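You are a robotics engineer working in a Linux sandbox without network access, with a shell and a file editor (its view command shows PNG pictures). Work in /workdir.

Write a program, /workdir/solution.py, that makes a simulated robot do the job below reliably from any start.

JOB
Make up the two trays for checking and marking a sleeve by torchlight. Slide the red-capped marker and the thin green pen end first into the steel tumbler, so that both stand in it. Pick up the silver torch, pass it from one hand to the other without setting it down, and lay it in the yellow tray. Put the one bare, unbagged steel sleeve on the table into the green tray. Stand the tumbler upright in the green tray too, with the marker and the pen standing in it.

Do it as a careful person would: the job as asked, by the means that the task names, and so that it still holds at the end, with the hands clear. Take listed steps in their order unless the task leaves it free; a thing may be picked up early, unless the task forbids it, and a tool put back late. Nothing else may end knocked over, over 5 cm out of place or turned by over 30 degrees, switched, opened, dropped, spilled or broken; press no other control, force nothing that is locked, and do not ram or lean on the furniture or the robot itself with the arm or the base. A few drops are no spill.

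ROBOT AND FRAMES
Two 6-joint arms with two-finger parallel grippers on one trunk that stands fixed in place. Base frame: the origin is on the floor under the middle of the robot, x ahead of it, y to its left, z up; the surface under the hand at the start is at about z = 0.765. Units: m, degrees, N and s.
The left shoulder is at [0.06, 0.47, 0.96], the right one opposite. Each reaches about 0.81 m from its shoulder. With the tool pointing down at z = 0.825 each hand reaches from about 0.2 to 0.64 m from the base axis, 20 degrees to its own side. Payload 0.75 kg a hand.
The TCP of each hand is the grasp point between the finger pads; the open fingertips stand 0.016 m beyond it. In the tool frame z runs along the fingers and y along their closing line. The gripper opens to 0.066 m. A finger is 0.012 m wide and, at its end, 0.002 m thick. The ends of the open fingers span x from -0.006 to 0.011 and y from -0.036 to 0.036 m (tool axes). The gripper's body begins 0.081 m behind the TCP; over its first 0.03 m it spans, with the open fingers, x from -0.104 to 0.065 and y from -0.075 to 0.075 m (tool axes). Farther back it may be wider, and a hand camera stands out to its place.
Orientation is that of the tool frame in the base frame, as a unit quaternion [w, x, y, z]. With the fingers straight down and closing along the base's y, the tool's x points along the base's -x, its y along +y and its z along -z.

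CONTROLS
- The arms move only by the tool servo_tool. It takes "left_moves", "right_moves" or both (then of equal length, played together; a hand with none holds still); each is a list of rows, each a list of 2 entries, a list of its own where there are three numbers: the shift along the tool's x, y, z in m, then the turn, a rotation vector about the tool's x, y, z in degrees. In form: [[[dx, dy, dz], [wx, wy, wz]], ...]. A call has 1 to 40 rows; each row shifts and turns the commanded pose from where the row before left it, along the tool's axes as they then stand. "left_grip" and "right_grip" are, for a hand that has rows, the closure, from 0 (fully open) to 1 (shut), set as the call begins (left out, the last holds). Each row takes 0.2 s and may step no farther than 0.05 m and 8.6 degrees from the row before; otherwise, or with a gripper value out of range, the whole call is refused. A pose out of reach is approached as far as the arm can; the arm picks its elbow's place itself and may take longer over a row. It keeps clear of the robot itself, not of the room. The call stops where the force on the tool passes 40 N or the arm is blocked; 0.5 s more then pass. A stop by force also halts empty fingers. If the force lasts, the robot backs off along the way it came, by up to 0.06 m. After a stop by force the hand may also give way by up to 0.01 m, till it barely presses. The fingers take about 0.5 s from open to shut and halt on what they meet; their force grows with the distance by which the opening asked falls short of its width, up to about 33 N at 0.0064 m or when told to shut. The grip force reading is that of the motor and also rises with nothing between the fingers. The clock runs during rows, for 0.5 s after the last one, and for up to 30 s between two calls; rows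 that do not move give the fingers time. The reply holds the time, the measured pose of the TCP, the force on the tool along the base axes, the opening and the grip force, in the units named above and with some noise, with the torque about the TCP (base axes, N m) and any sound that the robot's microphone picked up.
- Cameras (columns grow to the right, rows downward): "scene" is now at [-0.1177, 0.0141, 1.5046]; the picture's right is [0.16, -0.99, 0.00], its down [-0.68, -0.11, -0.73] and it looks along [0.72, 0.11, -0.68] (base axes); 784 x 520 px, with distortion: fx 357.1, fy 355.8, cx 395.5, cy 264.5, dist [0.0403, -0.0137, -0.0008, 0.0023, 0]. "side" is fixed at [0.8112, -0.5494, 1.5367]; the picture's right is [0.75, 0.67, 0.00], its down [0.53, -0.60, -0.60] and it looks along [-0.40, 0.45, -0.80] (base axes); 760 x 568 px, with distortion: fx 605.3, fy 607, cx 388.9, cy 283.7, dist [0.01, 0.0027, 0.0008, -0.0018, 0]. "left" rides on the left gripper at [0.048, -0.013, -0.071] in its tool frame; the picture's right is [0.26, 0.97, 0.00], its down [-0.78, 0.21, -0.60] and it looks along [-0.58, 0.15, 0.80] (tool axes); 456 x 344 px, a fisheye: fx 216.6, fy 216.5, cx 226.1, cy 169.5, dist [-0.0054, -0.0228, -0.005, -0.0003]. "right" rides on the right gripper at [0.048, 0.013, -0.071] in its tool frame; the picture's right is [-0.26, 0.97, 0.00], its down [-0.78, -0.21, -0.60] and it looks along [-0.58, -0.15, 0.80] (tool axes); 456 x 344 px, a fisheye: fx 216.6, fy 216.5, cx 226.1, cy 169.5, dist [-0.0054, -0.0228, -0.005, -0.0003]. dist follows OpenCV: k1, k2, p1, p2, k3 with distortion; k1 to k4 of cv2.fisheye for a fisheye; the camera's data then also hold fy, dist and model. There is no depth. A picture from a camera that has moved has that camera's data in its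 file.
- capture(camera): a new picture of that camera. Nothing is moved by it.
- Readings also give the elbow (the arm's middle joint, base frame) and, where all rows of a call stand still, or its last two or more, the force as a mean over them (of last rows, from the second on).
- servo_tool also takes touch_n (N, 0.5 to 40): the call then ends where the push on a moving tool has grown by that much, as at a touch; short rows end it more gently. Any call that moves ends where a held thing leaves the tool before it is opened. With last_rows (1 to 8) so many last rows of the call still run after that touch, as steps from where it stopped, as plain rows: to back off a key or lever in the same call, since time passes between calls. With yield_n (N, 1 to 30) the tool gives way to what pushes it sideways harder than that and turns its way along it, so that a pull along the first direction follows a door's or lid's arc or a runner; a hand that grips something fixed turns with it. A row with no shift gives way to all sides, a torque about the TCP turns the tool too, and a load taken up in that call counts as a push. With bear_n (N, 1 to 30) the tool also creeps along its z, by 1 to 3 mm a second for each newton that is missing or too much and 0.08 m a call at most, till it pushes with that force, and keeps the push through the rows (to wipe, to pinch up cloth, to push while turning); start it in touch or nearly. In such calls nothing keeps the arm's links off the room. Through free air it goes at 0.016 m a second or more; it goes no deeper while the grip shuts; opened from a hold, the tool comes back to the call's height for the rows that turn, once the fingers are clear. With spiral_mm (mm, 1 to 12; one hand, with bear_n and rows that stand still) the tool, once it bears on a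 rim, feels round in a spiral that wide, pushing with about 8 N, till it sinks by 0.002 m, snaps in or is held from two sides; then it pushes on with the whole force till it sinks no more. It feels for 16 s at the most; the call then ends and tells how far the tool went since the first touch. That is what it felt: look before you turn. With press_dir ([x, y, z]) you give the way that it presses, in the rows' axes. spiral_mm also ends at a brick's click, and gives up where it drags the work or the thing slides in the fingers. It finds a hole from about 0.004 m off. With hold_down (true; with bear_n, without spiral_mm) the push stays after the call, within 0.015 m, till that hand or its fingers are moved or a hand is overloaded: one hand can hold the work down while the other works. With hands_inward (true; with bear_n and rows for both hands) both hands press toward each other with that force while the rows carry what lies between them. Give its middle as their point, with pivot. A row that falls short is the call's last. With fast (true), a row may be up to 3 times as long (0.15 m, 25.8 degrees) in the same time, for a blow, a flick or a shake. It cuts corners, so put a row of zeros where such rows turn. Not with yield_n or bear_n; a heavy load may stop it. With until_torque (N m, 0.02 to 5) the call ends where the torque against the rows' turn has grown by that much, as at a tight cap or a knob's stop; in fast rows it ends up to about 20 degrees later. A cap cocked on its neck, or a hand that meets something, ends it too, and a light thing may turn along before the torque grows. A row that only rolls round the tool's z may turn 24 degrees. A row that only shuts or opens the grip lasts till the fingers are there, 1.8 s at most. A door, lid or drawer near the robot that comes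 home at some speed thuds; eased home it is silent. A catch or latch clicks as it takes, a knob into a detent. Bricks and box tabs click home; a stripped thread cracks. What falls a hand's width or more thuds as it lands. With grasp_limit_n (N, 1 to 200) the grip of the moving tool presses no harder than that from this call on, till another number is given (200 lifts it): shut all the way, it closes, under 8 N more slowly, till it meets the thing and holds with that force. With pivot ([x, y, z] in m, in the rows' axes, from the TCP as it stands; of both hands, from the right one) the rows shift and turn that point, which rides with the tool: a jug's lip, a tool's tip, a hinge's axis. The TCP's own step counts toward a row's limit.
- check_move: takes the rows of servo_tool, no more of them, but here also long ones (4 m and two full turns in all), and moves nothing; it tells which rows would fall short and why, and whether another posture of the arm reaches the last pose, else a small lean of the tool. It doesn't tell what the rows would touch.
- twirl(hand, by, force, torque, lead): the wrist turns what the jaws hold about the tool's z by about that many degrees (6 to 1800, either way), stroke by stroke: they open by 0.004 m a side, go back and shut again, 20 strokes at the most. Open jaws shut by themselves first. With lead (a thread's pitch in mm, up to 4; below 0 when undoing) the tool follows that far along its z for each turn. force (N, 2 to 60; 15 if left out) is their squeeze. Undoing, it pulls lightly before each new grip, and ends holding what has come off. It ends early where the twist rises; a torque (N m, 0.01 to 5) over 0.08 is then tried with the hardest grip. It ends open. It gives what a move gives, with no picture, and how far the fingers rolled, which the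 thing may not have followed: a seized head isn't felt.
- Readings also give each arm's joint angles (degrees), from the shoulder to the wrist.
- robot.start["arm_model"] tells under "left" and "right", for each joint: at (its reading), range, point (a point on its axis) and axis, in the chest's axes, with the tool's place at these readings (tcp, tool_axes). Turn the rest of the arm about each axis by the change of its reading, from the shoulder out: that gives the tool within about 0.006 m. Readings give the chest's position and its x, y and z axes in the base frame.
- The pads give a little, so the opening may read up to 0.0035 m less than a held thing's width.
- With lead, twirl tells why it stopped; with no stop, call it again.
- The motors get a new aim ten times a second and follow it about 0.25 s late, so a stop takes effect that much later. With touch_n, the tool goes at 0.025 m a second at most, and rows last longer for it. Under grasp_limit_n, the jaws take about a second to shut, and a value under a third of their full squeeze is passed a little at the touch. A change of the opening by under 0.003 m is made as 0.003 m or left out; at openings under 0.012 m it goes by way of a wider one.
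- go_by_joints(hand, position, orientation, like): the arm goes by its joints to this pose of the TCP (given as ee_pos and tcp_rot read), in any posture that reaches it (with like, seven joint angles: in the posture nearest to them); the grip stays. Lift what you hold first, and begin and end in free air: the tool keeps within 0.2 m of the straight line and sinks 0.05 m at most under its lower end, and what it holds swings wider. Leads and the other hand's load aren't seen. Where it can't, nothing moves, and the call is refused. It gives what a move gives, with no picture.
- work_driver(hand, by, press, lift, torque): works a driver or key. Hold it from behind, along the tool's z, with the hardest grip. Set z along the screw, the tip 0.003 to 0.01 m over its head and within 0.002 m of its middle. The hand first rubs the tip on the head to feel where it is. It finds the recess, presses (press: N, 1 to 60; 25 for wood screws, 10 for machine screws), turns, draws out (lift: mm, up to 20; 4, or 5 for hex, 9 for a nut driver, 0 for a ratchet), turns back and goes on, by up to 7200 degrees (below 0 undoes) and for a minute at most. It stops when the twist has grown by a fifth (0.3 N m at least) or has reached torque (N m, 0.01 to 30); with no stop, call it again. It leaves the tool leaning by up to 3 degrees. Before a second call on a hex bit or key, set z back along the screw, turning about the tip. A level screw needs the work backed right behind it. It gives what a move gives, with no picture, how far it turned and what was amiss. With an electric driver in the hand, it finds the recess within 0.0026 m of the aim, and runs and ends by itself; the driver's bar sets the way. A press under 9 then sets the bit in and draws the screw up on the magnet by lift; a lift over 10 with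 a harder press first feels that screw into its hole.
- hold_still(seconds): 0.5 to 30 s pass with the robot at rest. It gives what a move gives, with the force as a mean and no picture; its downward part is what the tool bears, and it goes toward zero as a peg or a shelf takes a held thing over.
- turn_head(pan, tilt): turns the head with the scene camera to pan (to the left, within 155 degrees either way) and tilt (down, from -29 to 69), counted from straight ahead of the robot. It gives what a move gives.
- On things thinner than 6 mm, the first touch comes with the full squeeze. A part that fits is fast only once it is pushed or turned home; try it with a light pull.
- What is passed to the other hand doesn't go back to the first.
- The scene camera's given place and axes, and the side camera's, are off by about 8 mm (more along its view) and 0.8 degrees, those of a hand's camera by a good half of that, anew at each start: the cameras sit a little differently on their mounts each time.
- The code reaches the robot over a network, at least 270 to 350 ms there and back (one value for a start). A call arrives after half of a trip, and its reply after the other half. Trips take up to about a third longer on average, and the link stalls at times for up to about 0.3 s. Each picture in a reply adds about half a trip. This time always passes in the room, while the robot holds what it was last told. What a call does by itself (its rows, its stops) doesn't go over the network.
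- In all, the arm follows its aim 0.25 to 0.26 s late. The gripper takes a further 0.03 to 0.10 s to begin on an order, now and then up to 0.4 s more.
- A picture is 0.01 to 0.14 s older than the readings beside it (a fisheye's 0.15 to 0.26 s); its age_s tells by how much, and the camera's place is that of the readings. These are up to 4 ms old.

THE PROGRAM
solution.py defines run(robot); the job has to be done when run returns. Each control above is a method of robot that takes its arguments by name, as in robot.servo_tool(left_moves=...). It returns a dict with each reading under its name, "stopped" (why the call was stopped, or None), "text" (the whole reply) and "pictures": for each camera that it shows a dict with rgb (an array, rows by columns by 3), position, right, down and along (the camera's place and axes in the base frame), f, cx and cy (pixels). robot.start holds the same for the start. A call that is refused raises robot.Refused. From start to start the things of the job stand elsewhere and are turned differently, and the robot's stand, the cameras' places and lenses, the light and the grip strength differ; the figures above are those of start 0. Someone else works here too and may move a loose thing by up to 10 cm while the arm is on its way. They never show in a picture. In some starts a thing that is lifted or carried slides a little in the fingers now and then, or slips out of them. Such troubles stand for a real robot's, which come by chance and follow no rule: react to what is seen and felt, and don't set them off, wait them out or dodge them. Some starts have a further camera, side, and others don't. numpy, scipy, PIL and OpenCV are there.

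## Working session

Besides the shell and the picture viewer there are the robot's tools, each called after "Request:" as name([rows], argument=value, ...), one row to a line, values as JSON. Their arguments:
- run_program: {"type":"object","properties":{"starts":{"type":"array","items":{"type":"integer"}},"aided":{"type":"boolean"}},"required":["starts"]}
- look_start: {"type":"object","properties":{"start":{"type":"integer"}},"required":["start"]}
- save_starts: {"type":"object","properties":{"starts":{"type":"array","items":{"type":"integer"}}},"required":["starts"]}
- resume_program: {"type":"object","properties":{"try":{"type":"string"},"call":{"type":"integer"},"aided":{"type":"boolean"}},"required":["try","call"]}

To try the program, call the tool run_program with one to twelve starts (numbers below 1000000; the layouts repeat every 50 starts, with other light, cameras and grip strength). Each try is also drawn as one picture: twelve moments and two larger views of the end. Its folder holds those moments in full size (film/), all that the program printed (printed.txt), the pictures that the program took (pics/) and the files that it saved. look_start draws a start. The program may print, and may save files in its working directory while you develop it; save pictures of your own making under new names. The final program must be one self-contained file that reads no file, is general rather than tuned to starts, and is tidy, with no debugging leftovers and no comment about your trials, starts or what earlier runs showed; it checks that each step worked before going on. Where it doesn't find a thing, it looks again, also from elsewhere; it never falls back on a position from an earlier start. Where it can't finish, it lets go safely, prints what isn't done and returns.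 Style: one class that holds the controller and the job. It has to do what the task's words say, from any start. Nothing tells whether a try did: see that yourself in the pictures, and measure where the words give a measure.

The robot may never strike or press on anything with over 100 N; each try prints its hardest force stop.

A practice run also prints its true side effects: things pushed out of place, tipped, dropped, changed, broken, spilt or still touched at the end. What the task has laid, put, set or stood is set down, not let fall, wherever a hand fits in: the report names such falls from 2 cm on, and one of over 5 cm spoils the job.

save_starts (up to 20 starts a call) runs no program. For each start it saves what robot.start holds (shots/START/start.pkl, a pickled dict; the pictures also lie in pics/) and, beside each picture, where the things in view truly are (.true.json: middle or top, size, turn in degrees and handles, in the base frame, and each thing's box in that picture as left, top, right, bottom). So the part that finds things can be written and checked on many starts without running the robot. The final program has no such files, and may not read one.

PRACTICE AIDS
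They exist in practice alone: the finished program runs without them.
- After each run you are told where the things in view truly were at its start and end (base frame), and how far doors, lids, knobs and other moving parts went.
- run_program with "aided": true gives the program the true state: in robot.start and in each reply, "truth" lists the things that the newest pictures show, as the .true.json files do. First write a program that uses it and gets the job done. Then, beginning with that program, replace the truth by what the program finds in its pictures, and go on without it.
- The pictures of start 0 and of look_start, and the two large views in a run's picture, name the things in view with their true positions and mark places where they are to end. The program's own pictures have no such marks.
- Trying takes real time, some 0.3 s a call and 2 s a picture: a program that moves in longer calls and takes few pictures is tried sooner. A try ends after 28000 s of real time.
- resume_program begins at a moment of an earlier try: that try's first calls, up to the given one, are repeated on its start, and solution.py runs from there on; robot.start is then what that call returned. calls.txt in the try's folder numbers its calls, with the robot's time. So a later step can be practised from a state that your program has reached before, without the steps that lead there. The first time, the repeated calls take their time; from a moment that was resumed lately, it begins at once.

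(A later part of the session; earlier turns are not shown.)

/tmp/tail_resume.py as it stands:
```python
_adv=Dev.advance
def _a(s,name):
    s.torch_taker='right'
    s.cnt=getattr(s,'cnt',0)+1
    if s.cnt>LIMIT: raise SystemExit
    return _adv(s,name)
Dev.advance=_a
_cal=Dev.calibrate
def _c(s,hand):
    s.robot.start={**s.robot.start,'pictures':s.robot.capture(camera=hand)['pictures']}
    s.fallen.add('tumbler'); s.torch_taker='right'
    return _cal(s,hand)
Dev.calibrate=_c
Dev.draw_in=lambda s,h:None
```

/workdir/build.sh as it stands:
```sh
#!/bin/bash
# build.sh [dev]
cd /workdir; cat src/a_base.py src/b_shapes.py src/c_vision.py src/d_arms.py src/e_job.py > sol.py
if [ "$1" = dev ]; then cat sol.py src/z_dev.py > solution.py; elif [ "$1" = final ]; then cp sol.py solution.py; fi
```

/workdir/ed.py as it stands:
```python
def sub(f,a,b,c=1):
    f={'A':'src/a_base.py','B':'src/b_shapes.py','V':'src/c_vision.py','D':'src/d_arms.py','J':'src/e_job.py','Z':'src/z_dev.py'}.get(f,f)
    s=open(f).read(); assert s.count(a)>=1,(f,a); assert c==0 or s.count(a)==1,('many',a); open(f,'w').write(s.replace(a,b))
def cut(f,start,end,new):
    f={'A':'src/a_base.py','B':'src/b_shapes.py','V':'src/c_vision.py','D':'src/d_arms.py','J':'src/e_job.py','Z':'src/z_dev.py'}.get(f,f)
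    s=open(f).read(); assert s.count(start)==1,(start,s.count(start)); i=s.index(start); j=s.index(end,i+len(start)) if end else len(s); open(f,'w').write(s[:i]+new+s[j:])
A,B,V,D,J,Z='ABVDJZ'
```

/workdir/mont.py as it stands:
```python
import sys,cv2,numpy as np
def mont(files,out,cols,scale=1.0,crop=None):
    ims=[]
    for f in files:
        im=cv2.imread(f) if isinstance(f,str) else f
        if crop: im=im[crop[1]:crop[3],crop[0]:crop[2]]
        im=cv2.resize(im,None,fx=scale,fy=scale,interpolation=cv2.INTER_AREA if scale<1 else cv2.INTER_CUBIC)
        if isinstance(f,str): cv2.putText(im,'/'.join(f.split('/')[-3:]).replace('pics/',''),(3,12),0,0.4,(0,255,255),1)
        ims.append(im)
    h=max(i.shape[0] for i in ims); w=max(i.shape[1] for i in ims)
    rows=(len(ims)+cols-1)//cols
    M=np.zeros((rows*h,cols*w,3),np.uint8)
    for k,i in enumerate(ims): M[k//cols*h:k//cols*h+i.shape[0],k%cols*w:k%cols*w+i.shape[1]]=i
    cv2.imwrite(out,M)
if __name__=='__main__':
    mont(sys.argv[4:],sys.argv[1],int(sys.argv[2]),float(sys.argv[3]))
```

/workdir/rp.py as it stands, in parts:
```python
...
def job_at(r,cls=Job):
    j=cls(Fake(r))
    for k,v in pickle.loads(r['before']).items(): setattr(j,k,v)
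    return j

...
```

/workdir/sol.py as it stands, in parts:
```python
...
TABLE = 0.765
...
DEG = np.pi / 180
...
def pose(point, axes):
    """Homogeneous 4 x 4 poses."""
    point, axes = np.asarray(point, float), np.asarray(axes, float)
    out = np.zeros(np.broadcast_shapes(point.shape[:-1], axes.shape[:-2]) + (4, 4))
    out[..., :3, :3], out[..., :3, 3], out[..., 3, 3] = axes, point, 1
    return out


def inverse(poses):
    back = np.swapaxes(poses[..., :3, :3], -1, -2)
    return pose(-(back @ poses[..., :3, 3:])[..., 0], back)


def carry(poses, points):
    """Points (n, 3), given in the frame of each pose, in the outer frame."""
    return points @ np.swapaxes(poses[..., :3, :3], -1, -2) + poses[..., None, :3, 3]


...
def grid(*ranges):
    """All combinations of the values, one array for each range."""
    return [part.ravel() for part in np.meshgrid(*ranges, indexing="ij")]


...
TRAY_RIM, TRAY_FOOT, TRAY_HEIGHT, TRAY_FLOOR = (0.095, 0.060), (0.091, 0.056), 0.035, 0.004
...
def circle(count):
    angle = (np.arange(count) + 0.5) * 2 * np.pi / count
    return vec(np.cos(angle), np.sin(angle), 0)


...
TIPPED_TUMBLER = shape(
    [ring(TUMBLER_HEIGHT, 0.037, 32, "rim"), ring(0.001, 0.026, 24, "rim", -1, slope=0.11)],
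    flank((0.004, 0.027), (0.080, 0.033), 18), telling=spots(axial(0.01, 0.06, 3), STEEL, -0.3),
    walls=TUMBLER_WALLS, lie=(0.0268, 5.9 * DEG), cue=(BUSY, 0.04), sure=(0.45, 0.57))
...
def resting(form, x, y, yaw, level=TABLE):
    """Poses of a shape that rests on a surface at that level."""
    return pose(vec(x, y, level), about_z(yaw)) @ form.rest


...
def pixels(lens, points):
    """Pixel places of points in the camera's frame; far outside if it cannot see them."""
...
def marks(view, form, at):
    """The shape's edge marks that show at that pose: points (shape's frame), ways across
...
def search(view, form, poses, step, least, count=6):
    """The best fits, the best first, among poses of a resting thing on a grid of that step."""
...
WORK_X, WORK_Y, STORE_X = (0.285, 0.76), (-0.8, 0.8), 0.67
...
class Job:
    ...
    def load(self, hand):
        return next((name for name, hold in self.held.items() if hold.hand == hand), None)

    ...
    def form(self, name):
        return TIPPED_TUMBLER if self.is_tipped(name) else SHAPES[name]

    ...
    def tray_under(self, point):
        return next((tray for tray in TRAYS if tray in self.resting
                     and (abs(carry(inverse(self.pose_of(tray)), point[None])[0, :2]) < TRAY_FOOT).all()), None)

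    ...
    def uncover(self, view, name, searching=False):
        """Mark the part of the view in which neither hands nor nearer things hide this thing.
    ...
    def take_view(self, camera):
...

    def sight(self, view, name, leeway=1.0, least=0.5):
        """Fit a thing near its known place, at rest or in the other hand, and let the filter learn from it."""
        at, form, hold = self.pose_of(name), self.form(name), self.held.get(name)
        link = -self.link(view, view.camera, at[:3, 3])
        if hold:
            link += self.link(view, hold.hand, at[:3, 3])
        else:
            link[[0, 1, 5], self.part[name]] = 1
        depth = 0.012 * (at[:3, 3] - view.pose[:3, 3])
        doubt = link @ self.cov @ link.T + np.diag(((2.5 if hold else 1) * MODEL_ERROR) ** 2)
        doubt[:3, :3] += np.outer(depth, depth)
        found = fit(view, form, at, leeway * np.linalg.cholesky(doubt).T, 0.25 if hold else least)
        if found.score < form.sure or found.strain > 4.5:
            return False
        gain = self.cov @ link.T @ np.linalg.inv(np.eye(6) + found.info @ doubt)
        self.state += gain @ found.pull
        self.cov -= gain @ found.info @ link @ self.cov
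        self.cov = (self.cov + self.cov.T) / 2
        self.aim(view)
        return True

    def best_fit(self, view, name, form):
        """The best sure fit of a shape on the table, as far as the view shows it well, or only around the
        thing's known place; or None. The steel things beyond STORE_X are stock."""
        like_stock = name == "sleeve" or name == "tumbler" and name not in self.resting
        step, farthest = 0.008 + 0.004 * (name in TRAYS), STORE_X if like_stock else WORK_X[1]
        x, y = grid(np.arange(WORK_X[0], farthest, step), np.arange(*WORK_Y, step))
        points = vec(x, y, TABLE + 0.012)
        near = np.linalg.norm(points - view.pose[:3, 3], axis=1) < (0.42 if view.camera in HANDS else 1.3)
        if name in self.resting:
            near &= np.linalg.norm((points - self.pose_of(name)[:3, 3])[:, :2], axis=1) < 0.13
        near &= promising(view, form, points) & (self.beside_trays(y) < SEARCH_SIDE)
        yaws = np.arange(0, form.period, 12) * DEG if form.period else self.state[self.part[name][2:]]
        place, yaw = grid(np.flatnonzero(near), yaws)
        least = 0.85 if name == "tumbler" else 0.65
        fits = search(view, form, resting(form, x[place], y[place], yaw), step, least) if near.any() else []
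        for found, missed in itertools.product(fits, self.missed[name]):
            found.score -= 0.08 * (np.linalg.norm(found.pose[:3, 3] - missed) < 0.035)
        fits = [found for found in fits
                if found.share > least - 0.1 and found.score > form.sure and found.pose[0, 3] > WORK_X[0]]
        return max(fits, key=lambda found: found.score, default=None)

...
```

```bash
cd /workdir && cat > /tmp/t.py <<'E'
import sys; sys.path.insert(0,'/workdir')
from rp import *
d='runs/050_start429'
R=pickle.load(open(d+'/rec.pkl','rb'))
F=sorted((f for f in glob.glob(d+'/pics/*.png') if '/000_' not in f),key=lambda f:int(f.split('/')[-1].split('_')[0]))
print(len(R),len(F),[f.split('/')[-1] for f in F[:4]])
F=F[-len(R):]; ims=[]
for r,f in list(zip(R,F))[1:8]:
    r['file']=f; j=job_at(r); v=j.take_view(r['camera']); j.uncover(v,'tumbler',True)
    x,y,yaw=grid(np.arange(0.46,0.53,0.006),np.arange(0.12,0.19,0.006),np.arange(0,60,6)*DEG)
    out=[]
    for z in (TABLE,TABLE+TRAY_FLOOR):
        fs=search(v,TIPPED_TUMBLER.sought,resting(TIPPED_TUMBLER,x,y,yaw,z),0.008,0.5,2)
        if fs: out.append((round(fs[0].score,2),round(fs[0].share,2),fs[0].pose[:3,3].round(3).tolist(),round(np.arctan2(*fs[0].pose[1::-1,2])/DEG)))
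    print(r['n'],r['camera'],out,r['truth'].get('tumbler'))
    if fs:
        im=cv2.resize(v.lens['rgb'][...,::-1],None,fx=5,fy=5,interpolation=cv2.INTER_CUBIC); U=pixels(v.lens,carry(inverse(v.pose)@fs[0].pose,marks(v,TIPPED_TUMBLER,fs[0].pose)[0]))
        for u in U: cv2.circle(im,tuple(((u+.5)*5-.5).round().astype(int).tolist()),2,(255,0,255),-1)
        c=(U.mean(0)*5).astype(int); ims.append(cv2.getRectSubPix(im,(450,450),tuple(map(float,c))))
from mont import mont
mont(ims,'v/a.png',4)
E
python3 /tmp/t.py
```

```text
18 21 ['181_scene.png', '182_left.png', '183_right.png', '184_scene.png']
4 scene [(np.float64(0.48), np.float64(0.68), [0.507, 0.168, 0.792], 22), (np.float64(0.53), np.float64(0.66), [0.508, 0.171, 0.795], 20)] {'name': 'steel tumbler', 'centre': [0.534, 0.178, 0.801], 'size': [0.076, 0.074, 0.097], 'yaw': 137.0, 'tilt': 84, 'foot_top_z': [0.752, 0.851]}
6 scene [(np.float64(0.47), np.float64(1.0), [0.505, 0.167, 0.792], 20), (np.float64(0.48), np.float64(1.0), [0.501, 0.166, 0.796], 20)] {'name': 'steel tumbler', 'centre': [0.534, 0.178, 0.801], 'size': [0.076, 0.074, 0.097], 'yaw': 137.0, 'tilt': 84, 'foot_top_z': [0.752, 0.851]}
8 scene [(np.float64(0.46), np.float64(1.0), [0.506, 0.162, 0.791], 23), (np.float64(0.47), np.float64(1.0), [0.5, 0.161, 0.796], 22)] {'name': 'steel tumbler', 'centre': [0.534, 0.178, 0.801], 'size': [0.076, 0.074, 0.097], 'yaw': 137.0, 'tilt': 84, 'foot_top_z': [0.752, 0.851]}
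10 left [(np.float64(0.15), np.float64(0.14), [0.472, 0.186, 0.792], 12), (np.float64(0.15), np.float64(0.19), [0.466, 0.186, 0.796], 12)] {'name': 'steel tumbler', 'centre': [0.534, 0.178, 0.801], 'size': [0.076, 0.074, 0.097], 'yaw': 137.0, 'tilt': 84, 'foot_top_z': [0.752, 0.851]}
12 left [(np.float64(0.43), np.float64(0.45), [0.491, 0.143, 0.792], 25), (np.float64(0.44), np.float64(0.44), [0.488, 0.144, 0.796], 25)] {'name': 'steel tumbler', 'centre': [0.534, 0.178, 0.801], 'size': [0.076, 0.074, 0.097], 'yaw': 137.0, 'tilt': 84, 'foot_top_z': [0.752, 0.851]}
15 right [(np.float64(0.43), np.float64(0.76), [0.52, 0.153, 0.792], 9), (np.float64(0.46), np.float64(0.76), [0.516, 0.147, 0.796], 10)] {'name': 'steel tumbler', 'centre': [0.534, 0.178, 0.801], 'size': [0.076, 0.074, 0.097], 'yaw': 137.0, 'tilt': 84, 'foot_top_z': [0.752, 0.851]}
17 right [] {'name': 'steel tumbler', 'centre': [0.534, 0.178, 0.801], 'size': [0.076, 0.074, 0.097], 'yaw': 137.0, 'tilt': 84, 'foot_top_z': [0.752, 0.851]}
```

View /workdir/v/a.png

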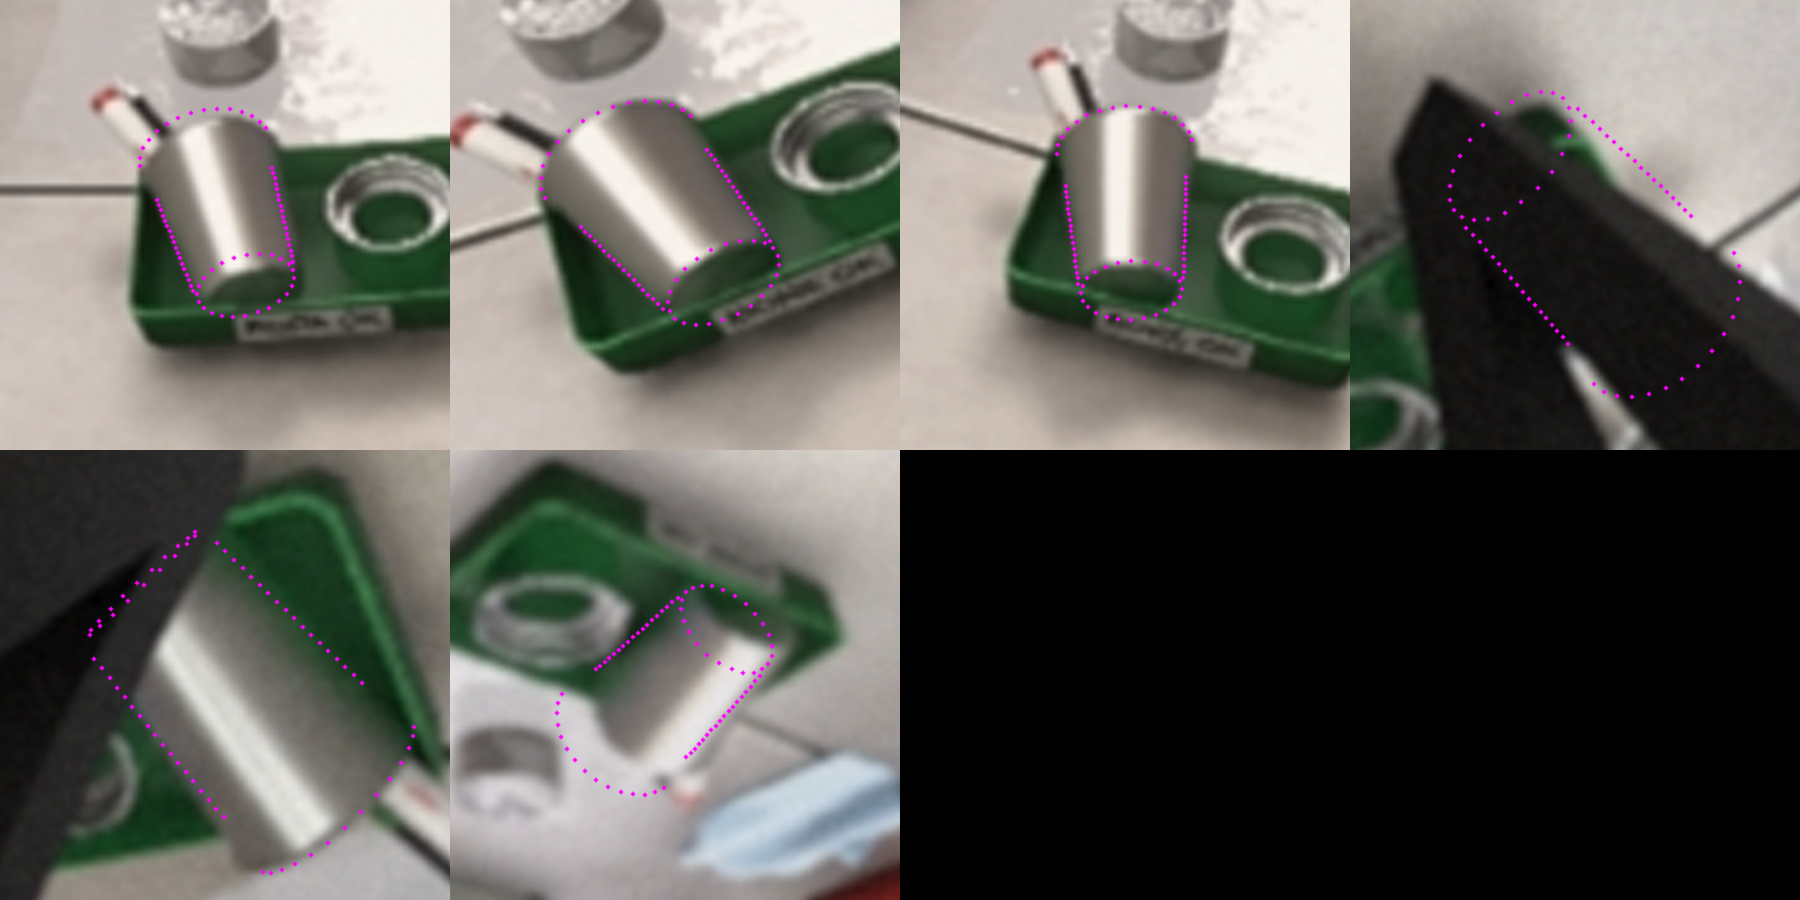

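```bash
cd /workdir && cat > /tmp/e.py <<'E'
from ed import *
sub(J,'''    def sight(self, view, name, leeway=1.0, least=0.5):''','''    def allowance(self, name, at):
        """How much less well a thing need fit there: a tumbler that lies in a tray mirrors it and shows less edge."""
        return 0.13 * (name == "tumbler" and at[2, 2] < 0.5 and self.tray_under(at[:3, 3]) is not None)

    def sight(self, view, name, leeway=1.0, least=0.5):''')
sub(J,"        if found.score < form.sure or found.strain > 4.5:","        if found.score < form.sure - self.allowance(name, at) or found.strain > 4.5:")
sub(J,'''        fits = [found for found in fits
                if found.share > least - 0.1 and found.score > form.sure and found.pose[0, 3] > WORK_X[0]]''','''        fits = [found for found in fits if found.share > least - 0.1 and found.pose[0, 3] > WORK_X[0]
                and found.score > form.sure - self.allowance(name, found.pose)]''')
E
PYTHONPATH=. python3 /tmp/e.py && ./build.sh dev; (cat /tmp/tail_resume.py; echo LIMIT=9) >> solution.py; awk 'length>120' sol.py
```

```text
(no output)
```

Request:
resume_program(try="048_start429", call=146, aided=true)

```text
start 429: the program ran to its end; ended at 392 s after 8 calls; force stops 0; side effects: tumbler tipped; tumbler was dropped, not set down; steel tumbler was let fall 9 cm into its place; picture: runs/051_start429/film.png
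truly, at the start (base frame, m): marker pen middle [0.342, -0.144, 0.774], turned -102.0 degrees; tumbler top [0.543, -0.051, 0.769], turned -126.0 degrees; pen middle [0.398, -0.321, 0.77], turned 11.0 degrees; torch middle [0.363, 0.155, 0.787], turned 54.0 degrees; yellow sample tray top [0.562, -0.259, 0.767], turned 99.0 degrees; bare steel sleeve middle [0.421, -0.047, 0.782], turned 163.0 degrees; green bore-ok tray top [0.541, 0.137, 0.767], turned -84.0 degrees; steel tumbler middle [0.543, -0.051, 0.814], turned -126.0 degrees; green bore-ok tray middle [0.541, 0.137, 0.782], turned -84.0 degrees; yellow sample tray middle [0.562, -0.259, 0.782], turned 99.0 degrees
truly, at the end (base frame, m): marker pen middle [0.567, 0.214, 0.8], turned -137.0 degrees; tumbler top [0.492, 0.163, 0.796], turned 137.0 degrees; pen middle [0.58, 0.206, 0.802], turned 43.0 degrees; torch middle [0.571, -0.271, 0.787], turned 104.0 degrees; yellow sample tray top [0.57, -0.268, 0.767], turned 99.0 degrees; bare steel sleeve middle [0.551, 0.094, 0.786], turned -134.0 degrees; green bore-ok tray top [0.541, 0.137, 0.767], turned -84.0 degrees; steel tumbler middle [0.534, 0.178, 0.801], turned 137.0 degrees; lid middle [0.5, -0.77, 1.013], turned 90.0 degrees; green water bottle middle [0.5, -0.77, 0.891], turned 90.0 degrees
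py", line 1770, in advance
    self.pick(plan)
    ~~~~~~~~~^^^^^^
  File "solution.py", line 1628, in pick
    self.grasp(hand, name, plan.goal)
    ~~~~~~~~~~^^^^^^^^^^^^^^^^^^^^^^^
  File "solution.py", line 1586, in grasp
    plan = self.approach(hand, name, goal)
  File "solution.py", line 1566, in approach
    if plan and name not in self.inspect(hand, name, backed(plan.end, stand_off)):
                            ~~~~~~~~~~~~^^^^^^^^^^^^^^^^^^^^^^^^^^^^^^^^^^^^^^^^^
  File "solution.py", line 1154, in inspect
    lens, load, steps = self.robot.start["pictures"][hand], self.load(hand), np.arange(-3, 4) * 0.04
                        ~~~~~~~~~~~~~~~~~~~~~~~~~~~~^^^^^^
KeyError: 'left'
```

```bash
cd /workdir && sed -i "s/'pictures':s.robot.capture(camera=hand)\['pictures'\]}/'pictures':{**s.robot.start['pictures'],**s.robot.capture(camera=hand)['pictures']}}/" /tmp/tail_resume.py && ./build.sh dev; (cat /tmp/tail_resume.py; echo LIMIT=9) >> solution.py;  grep -E 'LOOK|tumbler|RECOVER|plan|=====' runs/051_start429/log.txt | sed -e 's/np.float64//g; s/, /,/g; s/  */ /g' | cut -c1-190 | head -30
```

```text
[3] LOOK scene ('green tray','yellow tray') d [-1.3,-0.5,2.3] e [0.2,-0.6,-0.1]
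[3] tumbler ok [(0.34,1.0,0.5),(0.52,1.0,0.5),(0.52,1.0,1.0),(0.51,1.0,0.9)] est-true [8.5,27.9,-0.2] tilt 84 TIPPED
[4] LOOK scene ('torch',) d [-1.3,-0.8,1.5] e [0.3,-0.6,-0.1]
[4] tumbler ok [(0.24,1.0,0.6),(0.52,1.0,0.6),(0.5,1.0,1.2),(0.51,1.0,0.7)] est-true [9.5,28.5,-0.2] tilt 84 TIPPED
[6] LOOK scene ('torch',) d [-0.1,-1.3,0.8] e [0.5,-0.5,-0.2]
[6] tumbler ok [(0.19,1.0,1.0),(0.49,1.0,0.9),(0.46,1.0,1.2),(0.46,1.0,0.9)] est-true [10.4,28.7,-0.2] tilt 84 TIPPED
[6] ===== marker 74 30 381.1
[8] LOOK scene ('tumbler','green tray') d [1.6,-1.2,0.3] e [0.5,-0.5,-0.2]
[8] tumbler ok [(0.23,1.0,0.7),(0.54,1.0,0.4),(0.52,1.0,0.7),(0.62,1.0,1.0)] est-true [16.0,6.9,-0.2] tilt 84 TIPPED
[8] plan_pick left tumbler middle of the table (7.4,'gap',0.066,'z',[-0.24,-0.53,-0.81],'x',[-0.93,-0.11,0.35])
[8] plan_pick right tumbler middle of the table None
[8] plan_pick left tumbler middle of the table (7.4,'gap',0.066,'z',[-0.24,-0.53,-0.81],'x',[-0.93,-0.11,0.35])
 self.pick(plan)
 self.grasp(hand,name,plan.goal)
 plan = self.approach(hand,name,goal)
 if plan and name not in self.inspect(hand,name,backed(plan.end,stand_off)):
```

Request:
resume_program(try="048_start429", call=146, aided=true)

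```text
start 429: the program ran to its end; ended at 605 s after 96 calls; force stops 0; side effects: tumbler was dropped, not set down; steel tumbler was let fall 8 cm into its place; picture: runs/052_start429/film.png
truly, at the start (base frame, m): marker pen middle [0.342, -0.144, 0.774], turned -102.0 degrees; tumbler top [0.543, -0.051, 0.769], turned -126.0 degrees; pen middle [0.398, -0.321, 0.77], turned 11.0 degrees; torch middle [0.363, 0.155, 0.787], turned 54.0 degrees; yellow sample tray top [0.562, -0.259, 0.767], turned 99.0 degrees; bare steel sleeve middle [0.421, -0.047, 0.782], turned 163.0 degrees; green bore-ok tray top [0.541, 0.137, 0.767], turned -84.0 degrees; steel tumbler middle [0.543, -0.051, 0.814], turned -126.0 degrees; green bore-ok tray middle [0.541, 0.137, 0.782], turned -84.0 degrees; yellow sample tray middle [0.562, -0.259, 0.782], turned 99.0 degrees
truly, at the end (base frame, m): marker pen middle [0.534, 0.193, 0.838], turned -21.0 degrees; tumbler top [0.543, 0.18, 0.773], turned -150.0 degrees; pen middle [0.554, 0.192, 0.838], turned 99.0 degrees; torch middle [0.571, -0.271, 0.787], turned 104.0 degrees; yellow sample tray top [0.57, -0.268, 0.767], turned 99.0 degrees; bare steel sleeve middle [0.551, 0.096, 0.786], turned -134.0 degrees; green bore-ok tray top [0.541, 0.138, 0.767], turned -85.0 degrees; steel tumbler middle [0.543, 0.18, 0.818], turned -150.0 degrees; green bore-ok tray middle [0.541, 0.138, 0.782], turned -85.0 degrees; bagged steel sleeve middle [0.715, 0.21, 0.785], turned 130.0 degrees; milky bag middle [0.716, 0.228, 0.767]; milky bag middle [0.719, 0.218, 0.766]; bagged steel sleeve middle [0.79, 0.016, 0.783], turned 47.0 degrees; light blue rag middle [0.674, 0.462, 0.774], its own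 corners [[0.725, 0.439, 0.768], [0.745, 0.553, 0.768], [0.592, 0.542, 0.768], [0.582, 0.383, 0.769]], 79% lying open; lid middle [0.5, -0.77, 1.013], turned 90.0 degrees; bagged steel sleeve middle [0.74, -0.165, 0.783], turned -70.0 degrees
Setback: the left hand closed to 0.065 m on the tumbler.
```

```bash
cd /workdir; grep -E 'tumbler|RECOVER|=====|grip|slide|pressed' runs/052_start429/log.txt | sed -e 's/np.float64//g; s/, /,/g; s/  */ /g; s/\[([^]]*)\]//; s/ q \[[^]]*\]//' | grep -v plan_pick | cut -c1-150 | sed -n 5,90p
```

```text
[8] LOOK scene ('tumbler','green tray') d [1.9,-0.0,4.1] e [0.4,-0.3,-0.3]
[8] tumbler ok  est-true [10.6,28.3,-0.2] tilt 84 TIPPED
[10] LOOK left ('tumbler',) d [6.6,3.6,-0.5] e [-0.4,0.6,3.8]
[10] tumbler ok  est-true [-2.0,25.2,-0.2] tilt 84 TIPPED
[12] LOOK left ('tumbler',) d [4.9,4.9,-0.9] e [-0.6,-0.4,3.2]
[12] tumbler ok  est-true [-3.1,19.6,-0.2] tilt 84 TIPPED
[13] grip left 0.066 -> 0.0659 0.0 F [-14.1,16.2,1.0]
[15] slide left [0.53,0.184,0.826] err [-1.6,0.7,-3.0] [0.3,0.2,0.1] F [-6.7,4.7,4.9] w 0.0659 0.0
[16] slide left [0.546,0.201,0.8] err [-0.2,-2.1,1.4] [0.1,-0.1,0.1] F [-16.3,14.5,6.0] w 0.0659 0.2
[17] pressed left [0.546,0.201,0.8] err [1.3,-3.0,1.8] [-0.1,-0.3,0.1] F [-18.2,16.5,5.6] w 0.0659 0.0
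[18] grip left 0 -> 0.0648 29.4 F [-14.7,14.7,4.9]
[18] RECOVER the left hand closed to 0.065 m on the tumbler
[19] grip left 0.085 -> 0.0659 0.1 F [-2.8,3.1,-0.4]
[20] slide left [0.524,0.174,0.839] err [-1.9,1.4,-6.4] [0.7,0.4,-0.1] F [-0.3,2.7,-8.7] w 0.0659 0.0
[23] LOOK scene ('tumbler','green tray') d [-3.4,0.8,2.9] e [0.1,-0.1,-0.1]
[23] tumbler ok  est-true [8.9,9.6,-0.2] tilt 84 TIPPED
[25] LOOK left ('tumbler',) d [1.8,3.6,2.0] e [0.5,0.4,2.0]
[25] tumbler ok  est-true [-1.0,4.2,-4.2] tilt 84 TIPPED
[27] LOOK left ('tumbler',) d [2.4,3.8,0.7] e [0.2,0.1,2.3]
[27] tumbler ok  est-true [0.2,5.6,-4.2] tilt 84 TIPPED
[28] slide left [0.509,0.184,0.833] err [1.0,-1.0,1.6] [-0.1,-0.6,-0.2] F [4.7,-4.2,5.3] w 0.0659 0.2
[29] slide left [0.512,0.193,0.799] err [-0.5,-2.0,1.4] [-0.1,-0.0,0.0] F [-5.4,1.8,7.1] w 0.0656 0.1
[30] pressed left [0.512,0.193,0.799] err [-0.8,-2.1,0.2] [0.1,0.1,0.0] F [-13.5,9.2,3.0] w 0.0659 0.1
[31] grip left 0 -> 0.057 32.6 F [10.6,-9.4,7.5]
[32] tumbler ok  est-true [-7.1,1.6,0.8] tilt 84 held [37.1,-0.7,-1.3] axis [-1.0,0.009,-0.019] TIPPED
[33] slide left [0.512,0.191,0.849] err [-1.4,2.3,-9.3] [0.6,1.4,0.2] F [-1.7,2.2,-11.4] w 0.057 32.3
[34] tumbler ok  est-true [-0.5,1.6,2.1] tilt 85 held [30.0,-0.2,-2.8] axis [-1.0,0.008,0.008] TIPPED
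[36] slide left [0.354,-0.016,0.835] err [0.2,-0.4,-0.3] [-0.1,-0.3,-0.1] F [0.7,-2.8,5.4] w 0.057 33.5
[37] slide left [0.354,-0.016,0.789] err [0.7,-1.4,7.4] [-0.6,-0.1,0.1] F [-2.8,4.6,10.3] w 0.057 33.4
[38] pressed left [0.354,-0.016,0.792] err [0.8,-1.4,4.4] [-0.6,-0.0,0.1] F [-7.8,11.1,3.3] w 0.057 32.4
[39] grip left 0.066 -> 0.0659 0.0 F [4.7,-6.0,1.2]
[40] slide left [0.353,0.002,0.864] err [0.3,-0.6,-4.2] [0.3,0.4,-0.0] F [13.0,-19.1,-5.5] w 0.0659 0.1
[42] LOOK scene ('tumbler','green tray') d [-2.8,-1.6,3.6] e [-0.1,-0.0,0.1]
[42] tumbler ok  est-true [2.4,-0.1,0.8] tilt 86 TIPPED
[44] LOOK left ('tumbler',) d [4.0,1.6,1.5] e [-0.6,-0.1,2.1]
[44] tumbler ok  est-true [1.0,0.6,0.8] tilt 86 TIPPED
[46] LOOK left ('tumbler',) d [4.2,1.9,1.3] e [-0.7,-0.1,2.1]
[46] tumbler ok  est-true [1.5,0.0,0.8] tilt 86 TIPPED
[47] grip left 0.066 -> 0.0659 0.0 F [0.4,-3.6,5.8]
[49] slide left [0.33,-0.022,0.824] err [0.5,0.2,-1.1] [0.3,-0.1,0.0] F [-2.6,6.9,3.7] w 0.0659 0.1
[50] slide left [0.35,-0.018,0.796] err [-0.4,-0.3,1.5] [-0.2,-0.2,-0.1] F [-7.7,20.7,5.5] w 0.0659 0.0
[51] pressed left [0.35,-0.018,0.796] err [0.1,-1.5,2.0] [-0.3,-0.2,-0.2] F [-6.7,18.5,3.9] w 0.0659 0.0
[52] grip left 0 -> 0.0578 32.8 F [-2.6,9.3,3.9]
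[53] tumbler ok  est-true [0.6,-0.9,2.9] tilt 86 held [26.2,0.7,20.5] axis [-0.788,-0.009,-0.615] TIPPED
[54] slide left [0.349,-0.021,0.848] err [-1.5,4.2,-10.6] [1.0,0.6,0.1] F [0.0,3.2,-11.5] w 0.0578 33.2
[55] tumbler ok  est-true [0.1,-0.1,2.1] tilt 86 held [26.4,0.5,19.8] axis [-0.793,-0.009,-0.609] TIPPED
[57] slide left [0.38,-0.0,0.841] err [-0.4,-2.6,6.6] [-1.2,-0.2,-0.1] F [0.9,-5.8,4.3] w 0.057 29.4
[58] slide left [0.38,-0.0,0.795] err [0.9,0.3,0.2] [-0.2,-0.3,0.1] F [-7.0,15.9,5.9] w 0.057 29.7
[59] pressed left [0.38,-0.0,0.798] err [2.3,0.5,-2.6] [-0.3,-0.3,0.1] F [-4.7,10.8,5.6] w 0.057 29.8
[60] grip left 0.066 -> 0.0659 0.0 F [-0.4,1.4,0.5]
[61] slide left [0.329,-0.013,0.838] err [-0.2,1.6,-6.4] [0.9,-0.1,0.1] F [3.9,-15.0,-9.9] w 0.0659 0.0
[63] LOOK scene ('marker','tumbler') d [-3.6,0.1,2.3] e [0.0,-0.1,-0.1]
[63] tumbler ok  est-true [-1.6,1.4,-0.5] tilt 0
[63] ===== pen 404 47 537.5
[64] LOOK scene ('pen','tumbler') d [-3.8,-0.5,2.0] e [0.1,-0.1,-0.1]
[64] tumbler ok  est-true [-1.1,1.5,-0.5] tilt 0
[65] tumbler ok  est-true [-1.1,1.4,-0.5] tilt 0
[67] tumbler ok  est-true [-0.9,1.5,-0.5] tilt 0
[69] tumbler ok  est-true [-1.0,1.4,-0.5] tilt 0
[71] tumbler ok  est-true [-1.2,0.9,-0.5] tilt 0
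[71] ===== tumbler 439 51 552.0
[74] LOOK scene ('tumbler','green tray') d [-5.6,-4.0,-1.0] e [0.2,-0.3,0.0]
[74] tumbler ok  est-true [-0.9,0.8,-0.5] tilt 0
[76] LOOK left ('tumbler',) d [2.7,0.3,-1.9] e [0.5,-0.4,1.8]
[76] tumbler ok  est-true [-1.8,-0.1,-0.5] tilt 0
[78] LOOK left ('tumbler',) d [3.0,0.6,-2.2] e [0.6,-0.5,1.7]
[78] tumbler ok  est-true [-1.3,-0.3,-0.5] tilt 0
[79] grip left 0.026 -> 0.0259 0.0 F [-10.6,22.8,-3.5]
[81] slide left [0.359,-0.028,0.883] err [-1.1,-1.3,-0.7] [0.1,-0.0,-0.6] F [-5.9,11.9,2.5] w 0.0259 0.0
[82] slide left [0.371,-0.031,0.85] err [-0.5,1.0,-0.7] [-0.1,0.0,0.1] F [-11.0,19.9,1.5] w 0.0259 0.0
[82] pressed left [0.371,-0.031,0.85] err [-0.5,1.0,-0.7] [-0.1,0.0,0.1] F [-11.0,19.9,1.5] w 0.0259 0.0
[83] grip left 0 -> 0.0043 32.8 F [-10.6,22.5,1.2]
[84] tumbler ok  est-true [0.5,-0.6,-4.5] tilt 0 held [36.3,21.8,83.3] axis [-0.382,0.121,-0.916]
[85] slide left [0.372,-0.032,0.899] err [-1.8,2.1,-11.1] [0.9,0.8,0.1] F [-0.7,1.2,-10.5] w 0.0043 32.3
[86] tumbler ok  est-true [-1.1,-0.3,-1.8] tilt 1 held [34.6,22.7,80.6] axis [-0.358,0.103,-0.928]
[88] LOOK left ('green tray','tumbler') d [3.6,0.7,0.0] e [0.6,-0.3,1.9]
[88] tumbler ok  est-true [1.7,-0.5,0.4] tilt 1 held [34.7,22.4,80.8] axis [-0.359,0.109,-0.927]
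[91] slide left [0.54,0.149,0.898] err [1.7,-0.8,2.5] [0.1,-0.1,-0.1] F [12.7,-11.8,1.9] w 0.0043 32.9
[92] slide left [0.54,0.149,0.852] err [0.9,-0.5,3.0] [-0.4,-0.4,-0.4] F [7.0,-6.1,11.3] w 0.0043 32.7
[93] pressed left [0.54,0.149,0.855] err [1.0,-0.7,-0.1] [-0.4,-0.5,-0.7] F [4.7,-6.0,10.2] w 0.0043 32.8
[94] tumbler ok  est-true [1.9,-0.7,-0.3] tilt 0 held [34.6,23.1,80.3] axis [-0.36,0.102,-0.928]
[95] grip left 0.026 -> 0.0262 0.1 F [-6.8,5.1,-0.2]
[96] slide left [0.515,0.147,0.918] err [0.3,1.1,-5.6] [0.1,0.4,0.3] F [17.5,-14.3,-3.8] w 0.0262 0.0
```

```bash
cd /workdir && cat > /tmp/e.py <<'E'
from ed import *
sub(J,'''        """How much less well a thing need fit there: a tumbler that lies in a tray mirrors it and shows less edge."""
        return 0.13 * (name == "tumbler" and at[2, 2] < 0.5 and self.tray_under(at[:3, 3]) is not None)''','''        """How much less well a thing need fit there: a tumbler that has fallen over in a tray mirrors it."""
        fallen_over = name == "tumbler" and name in self.fallen and at[2, 2] < 0.5
        return 0.13 * (fallen_over and self.tray_under(at[:3, 3]) is not None)''')
E
PYTHONPATH=. python3 /tmp/e.py && ./build.sh final && cp solution.py final_v3.py && diff final_v2.py solution.py; awk 'length>120' solution.py; python3 -c "import solution"
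```

```text
976a977,981
>     def allowance(self, name, at):
>         """How much less well a thing need fit there: a tumbler that has fallen over in a tray mirrors it."""
>         fallen_over = name == "tumbler" and name in self.fallen and at[2, 2] < 0.5
>         return 0.13 * (fallen_over and self.tray_under(at[:3, 3]) is not None)
> 
989c994
<         if found.score < form.sure or found.strain > 4.5:
---
>         if found.score < form.sure - self.allowance(name, at) or found.strain > 4.5:
1015,1016c1020,1021
<         fits = [found for found in fits
<                 if found.share > least - 0.1 and found.score > form.sure and found.pose[0, 3] > WORK_X[0]]
---
>         fits = [found for found in fits if found.share > least - 0.1 and found.pose[0, 3] > WORK_X[0]
>                 and found.score > form.sure - self.allowance(name, found.pose)]
```

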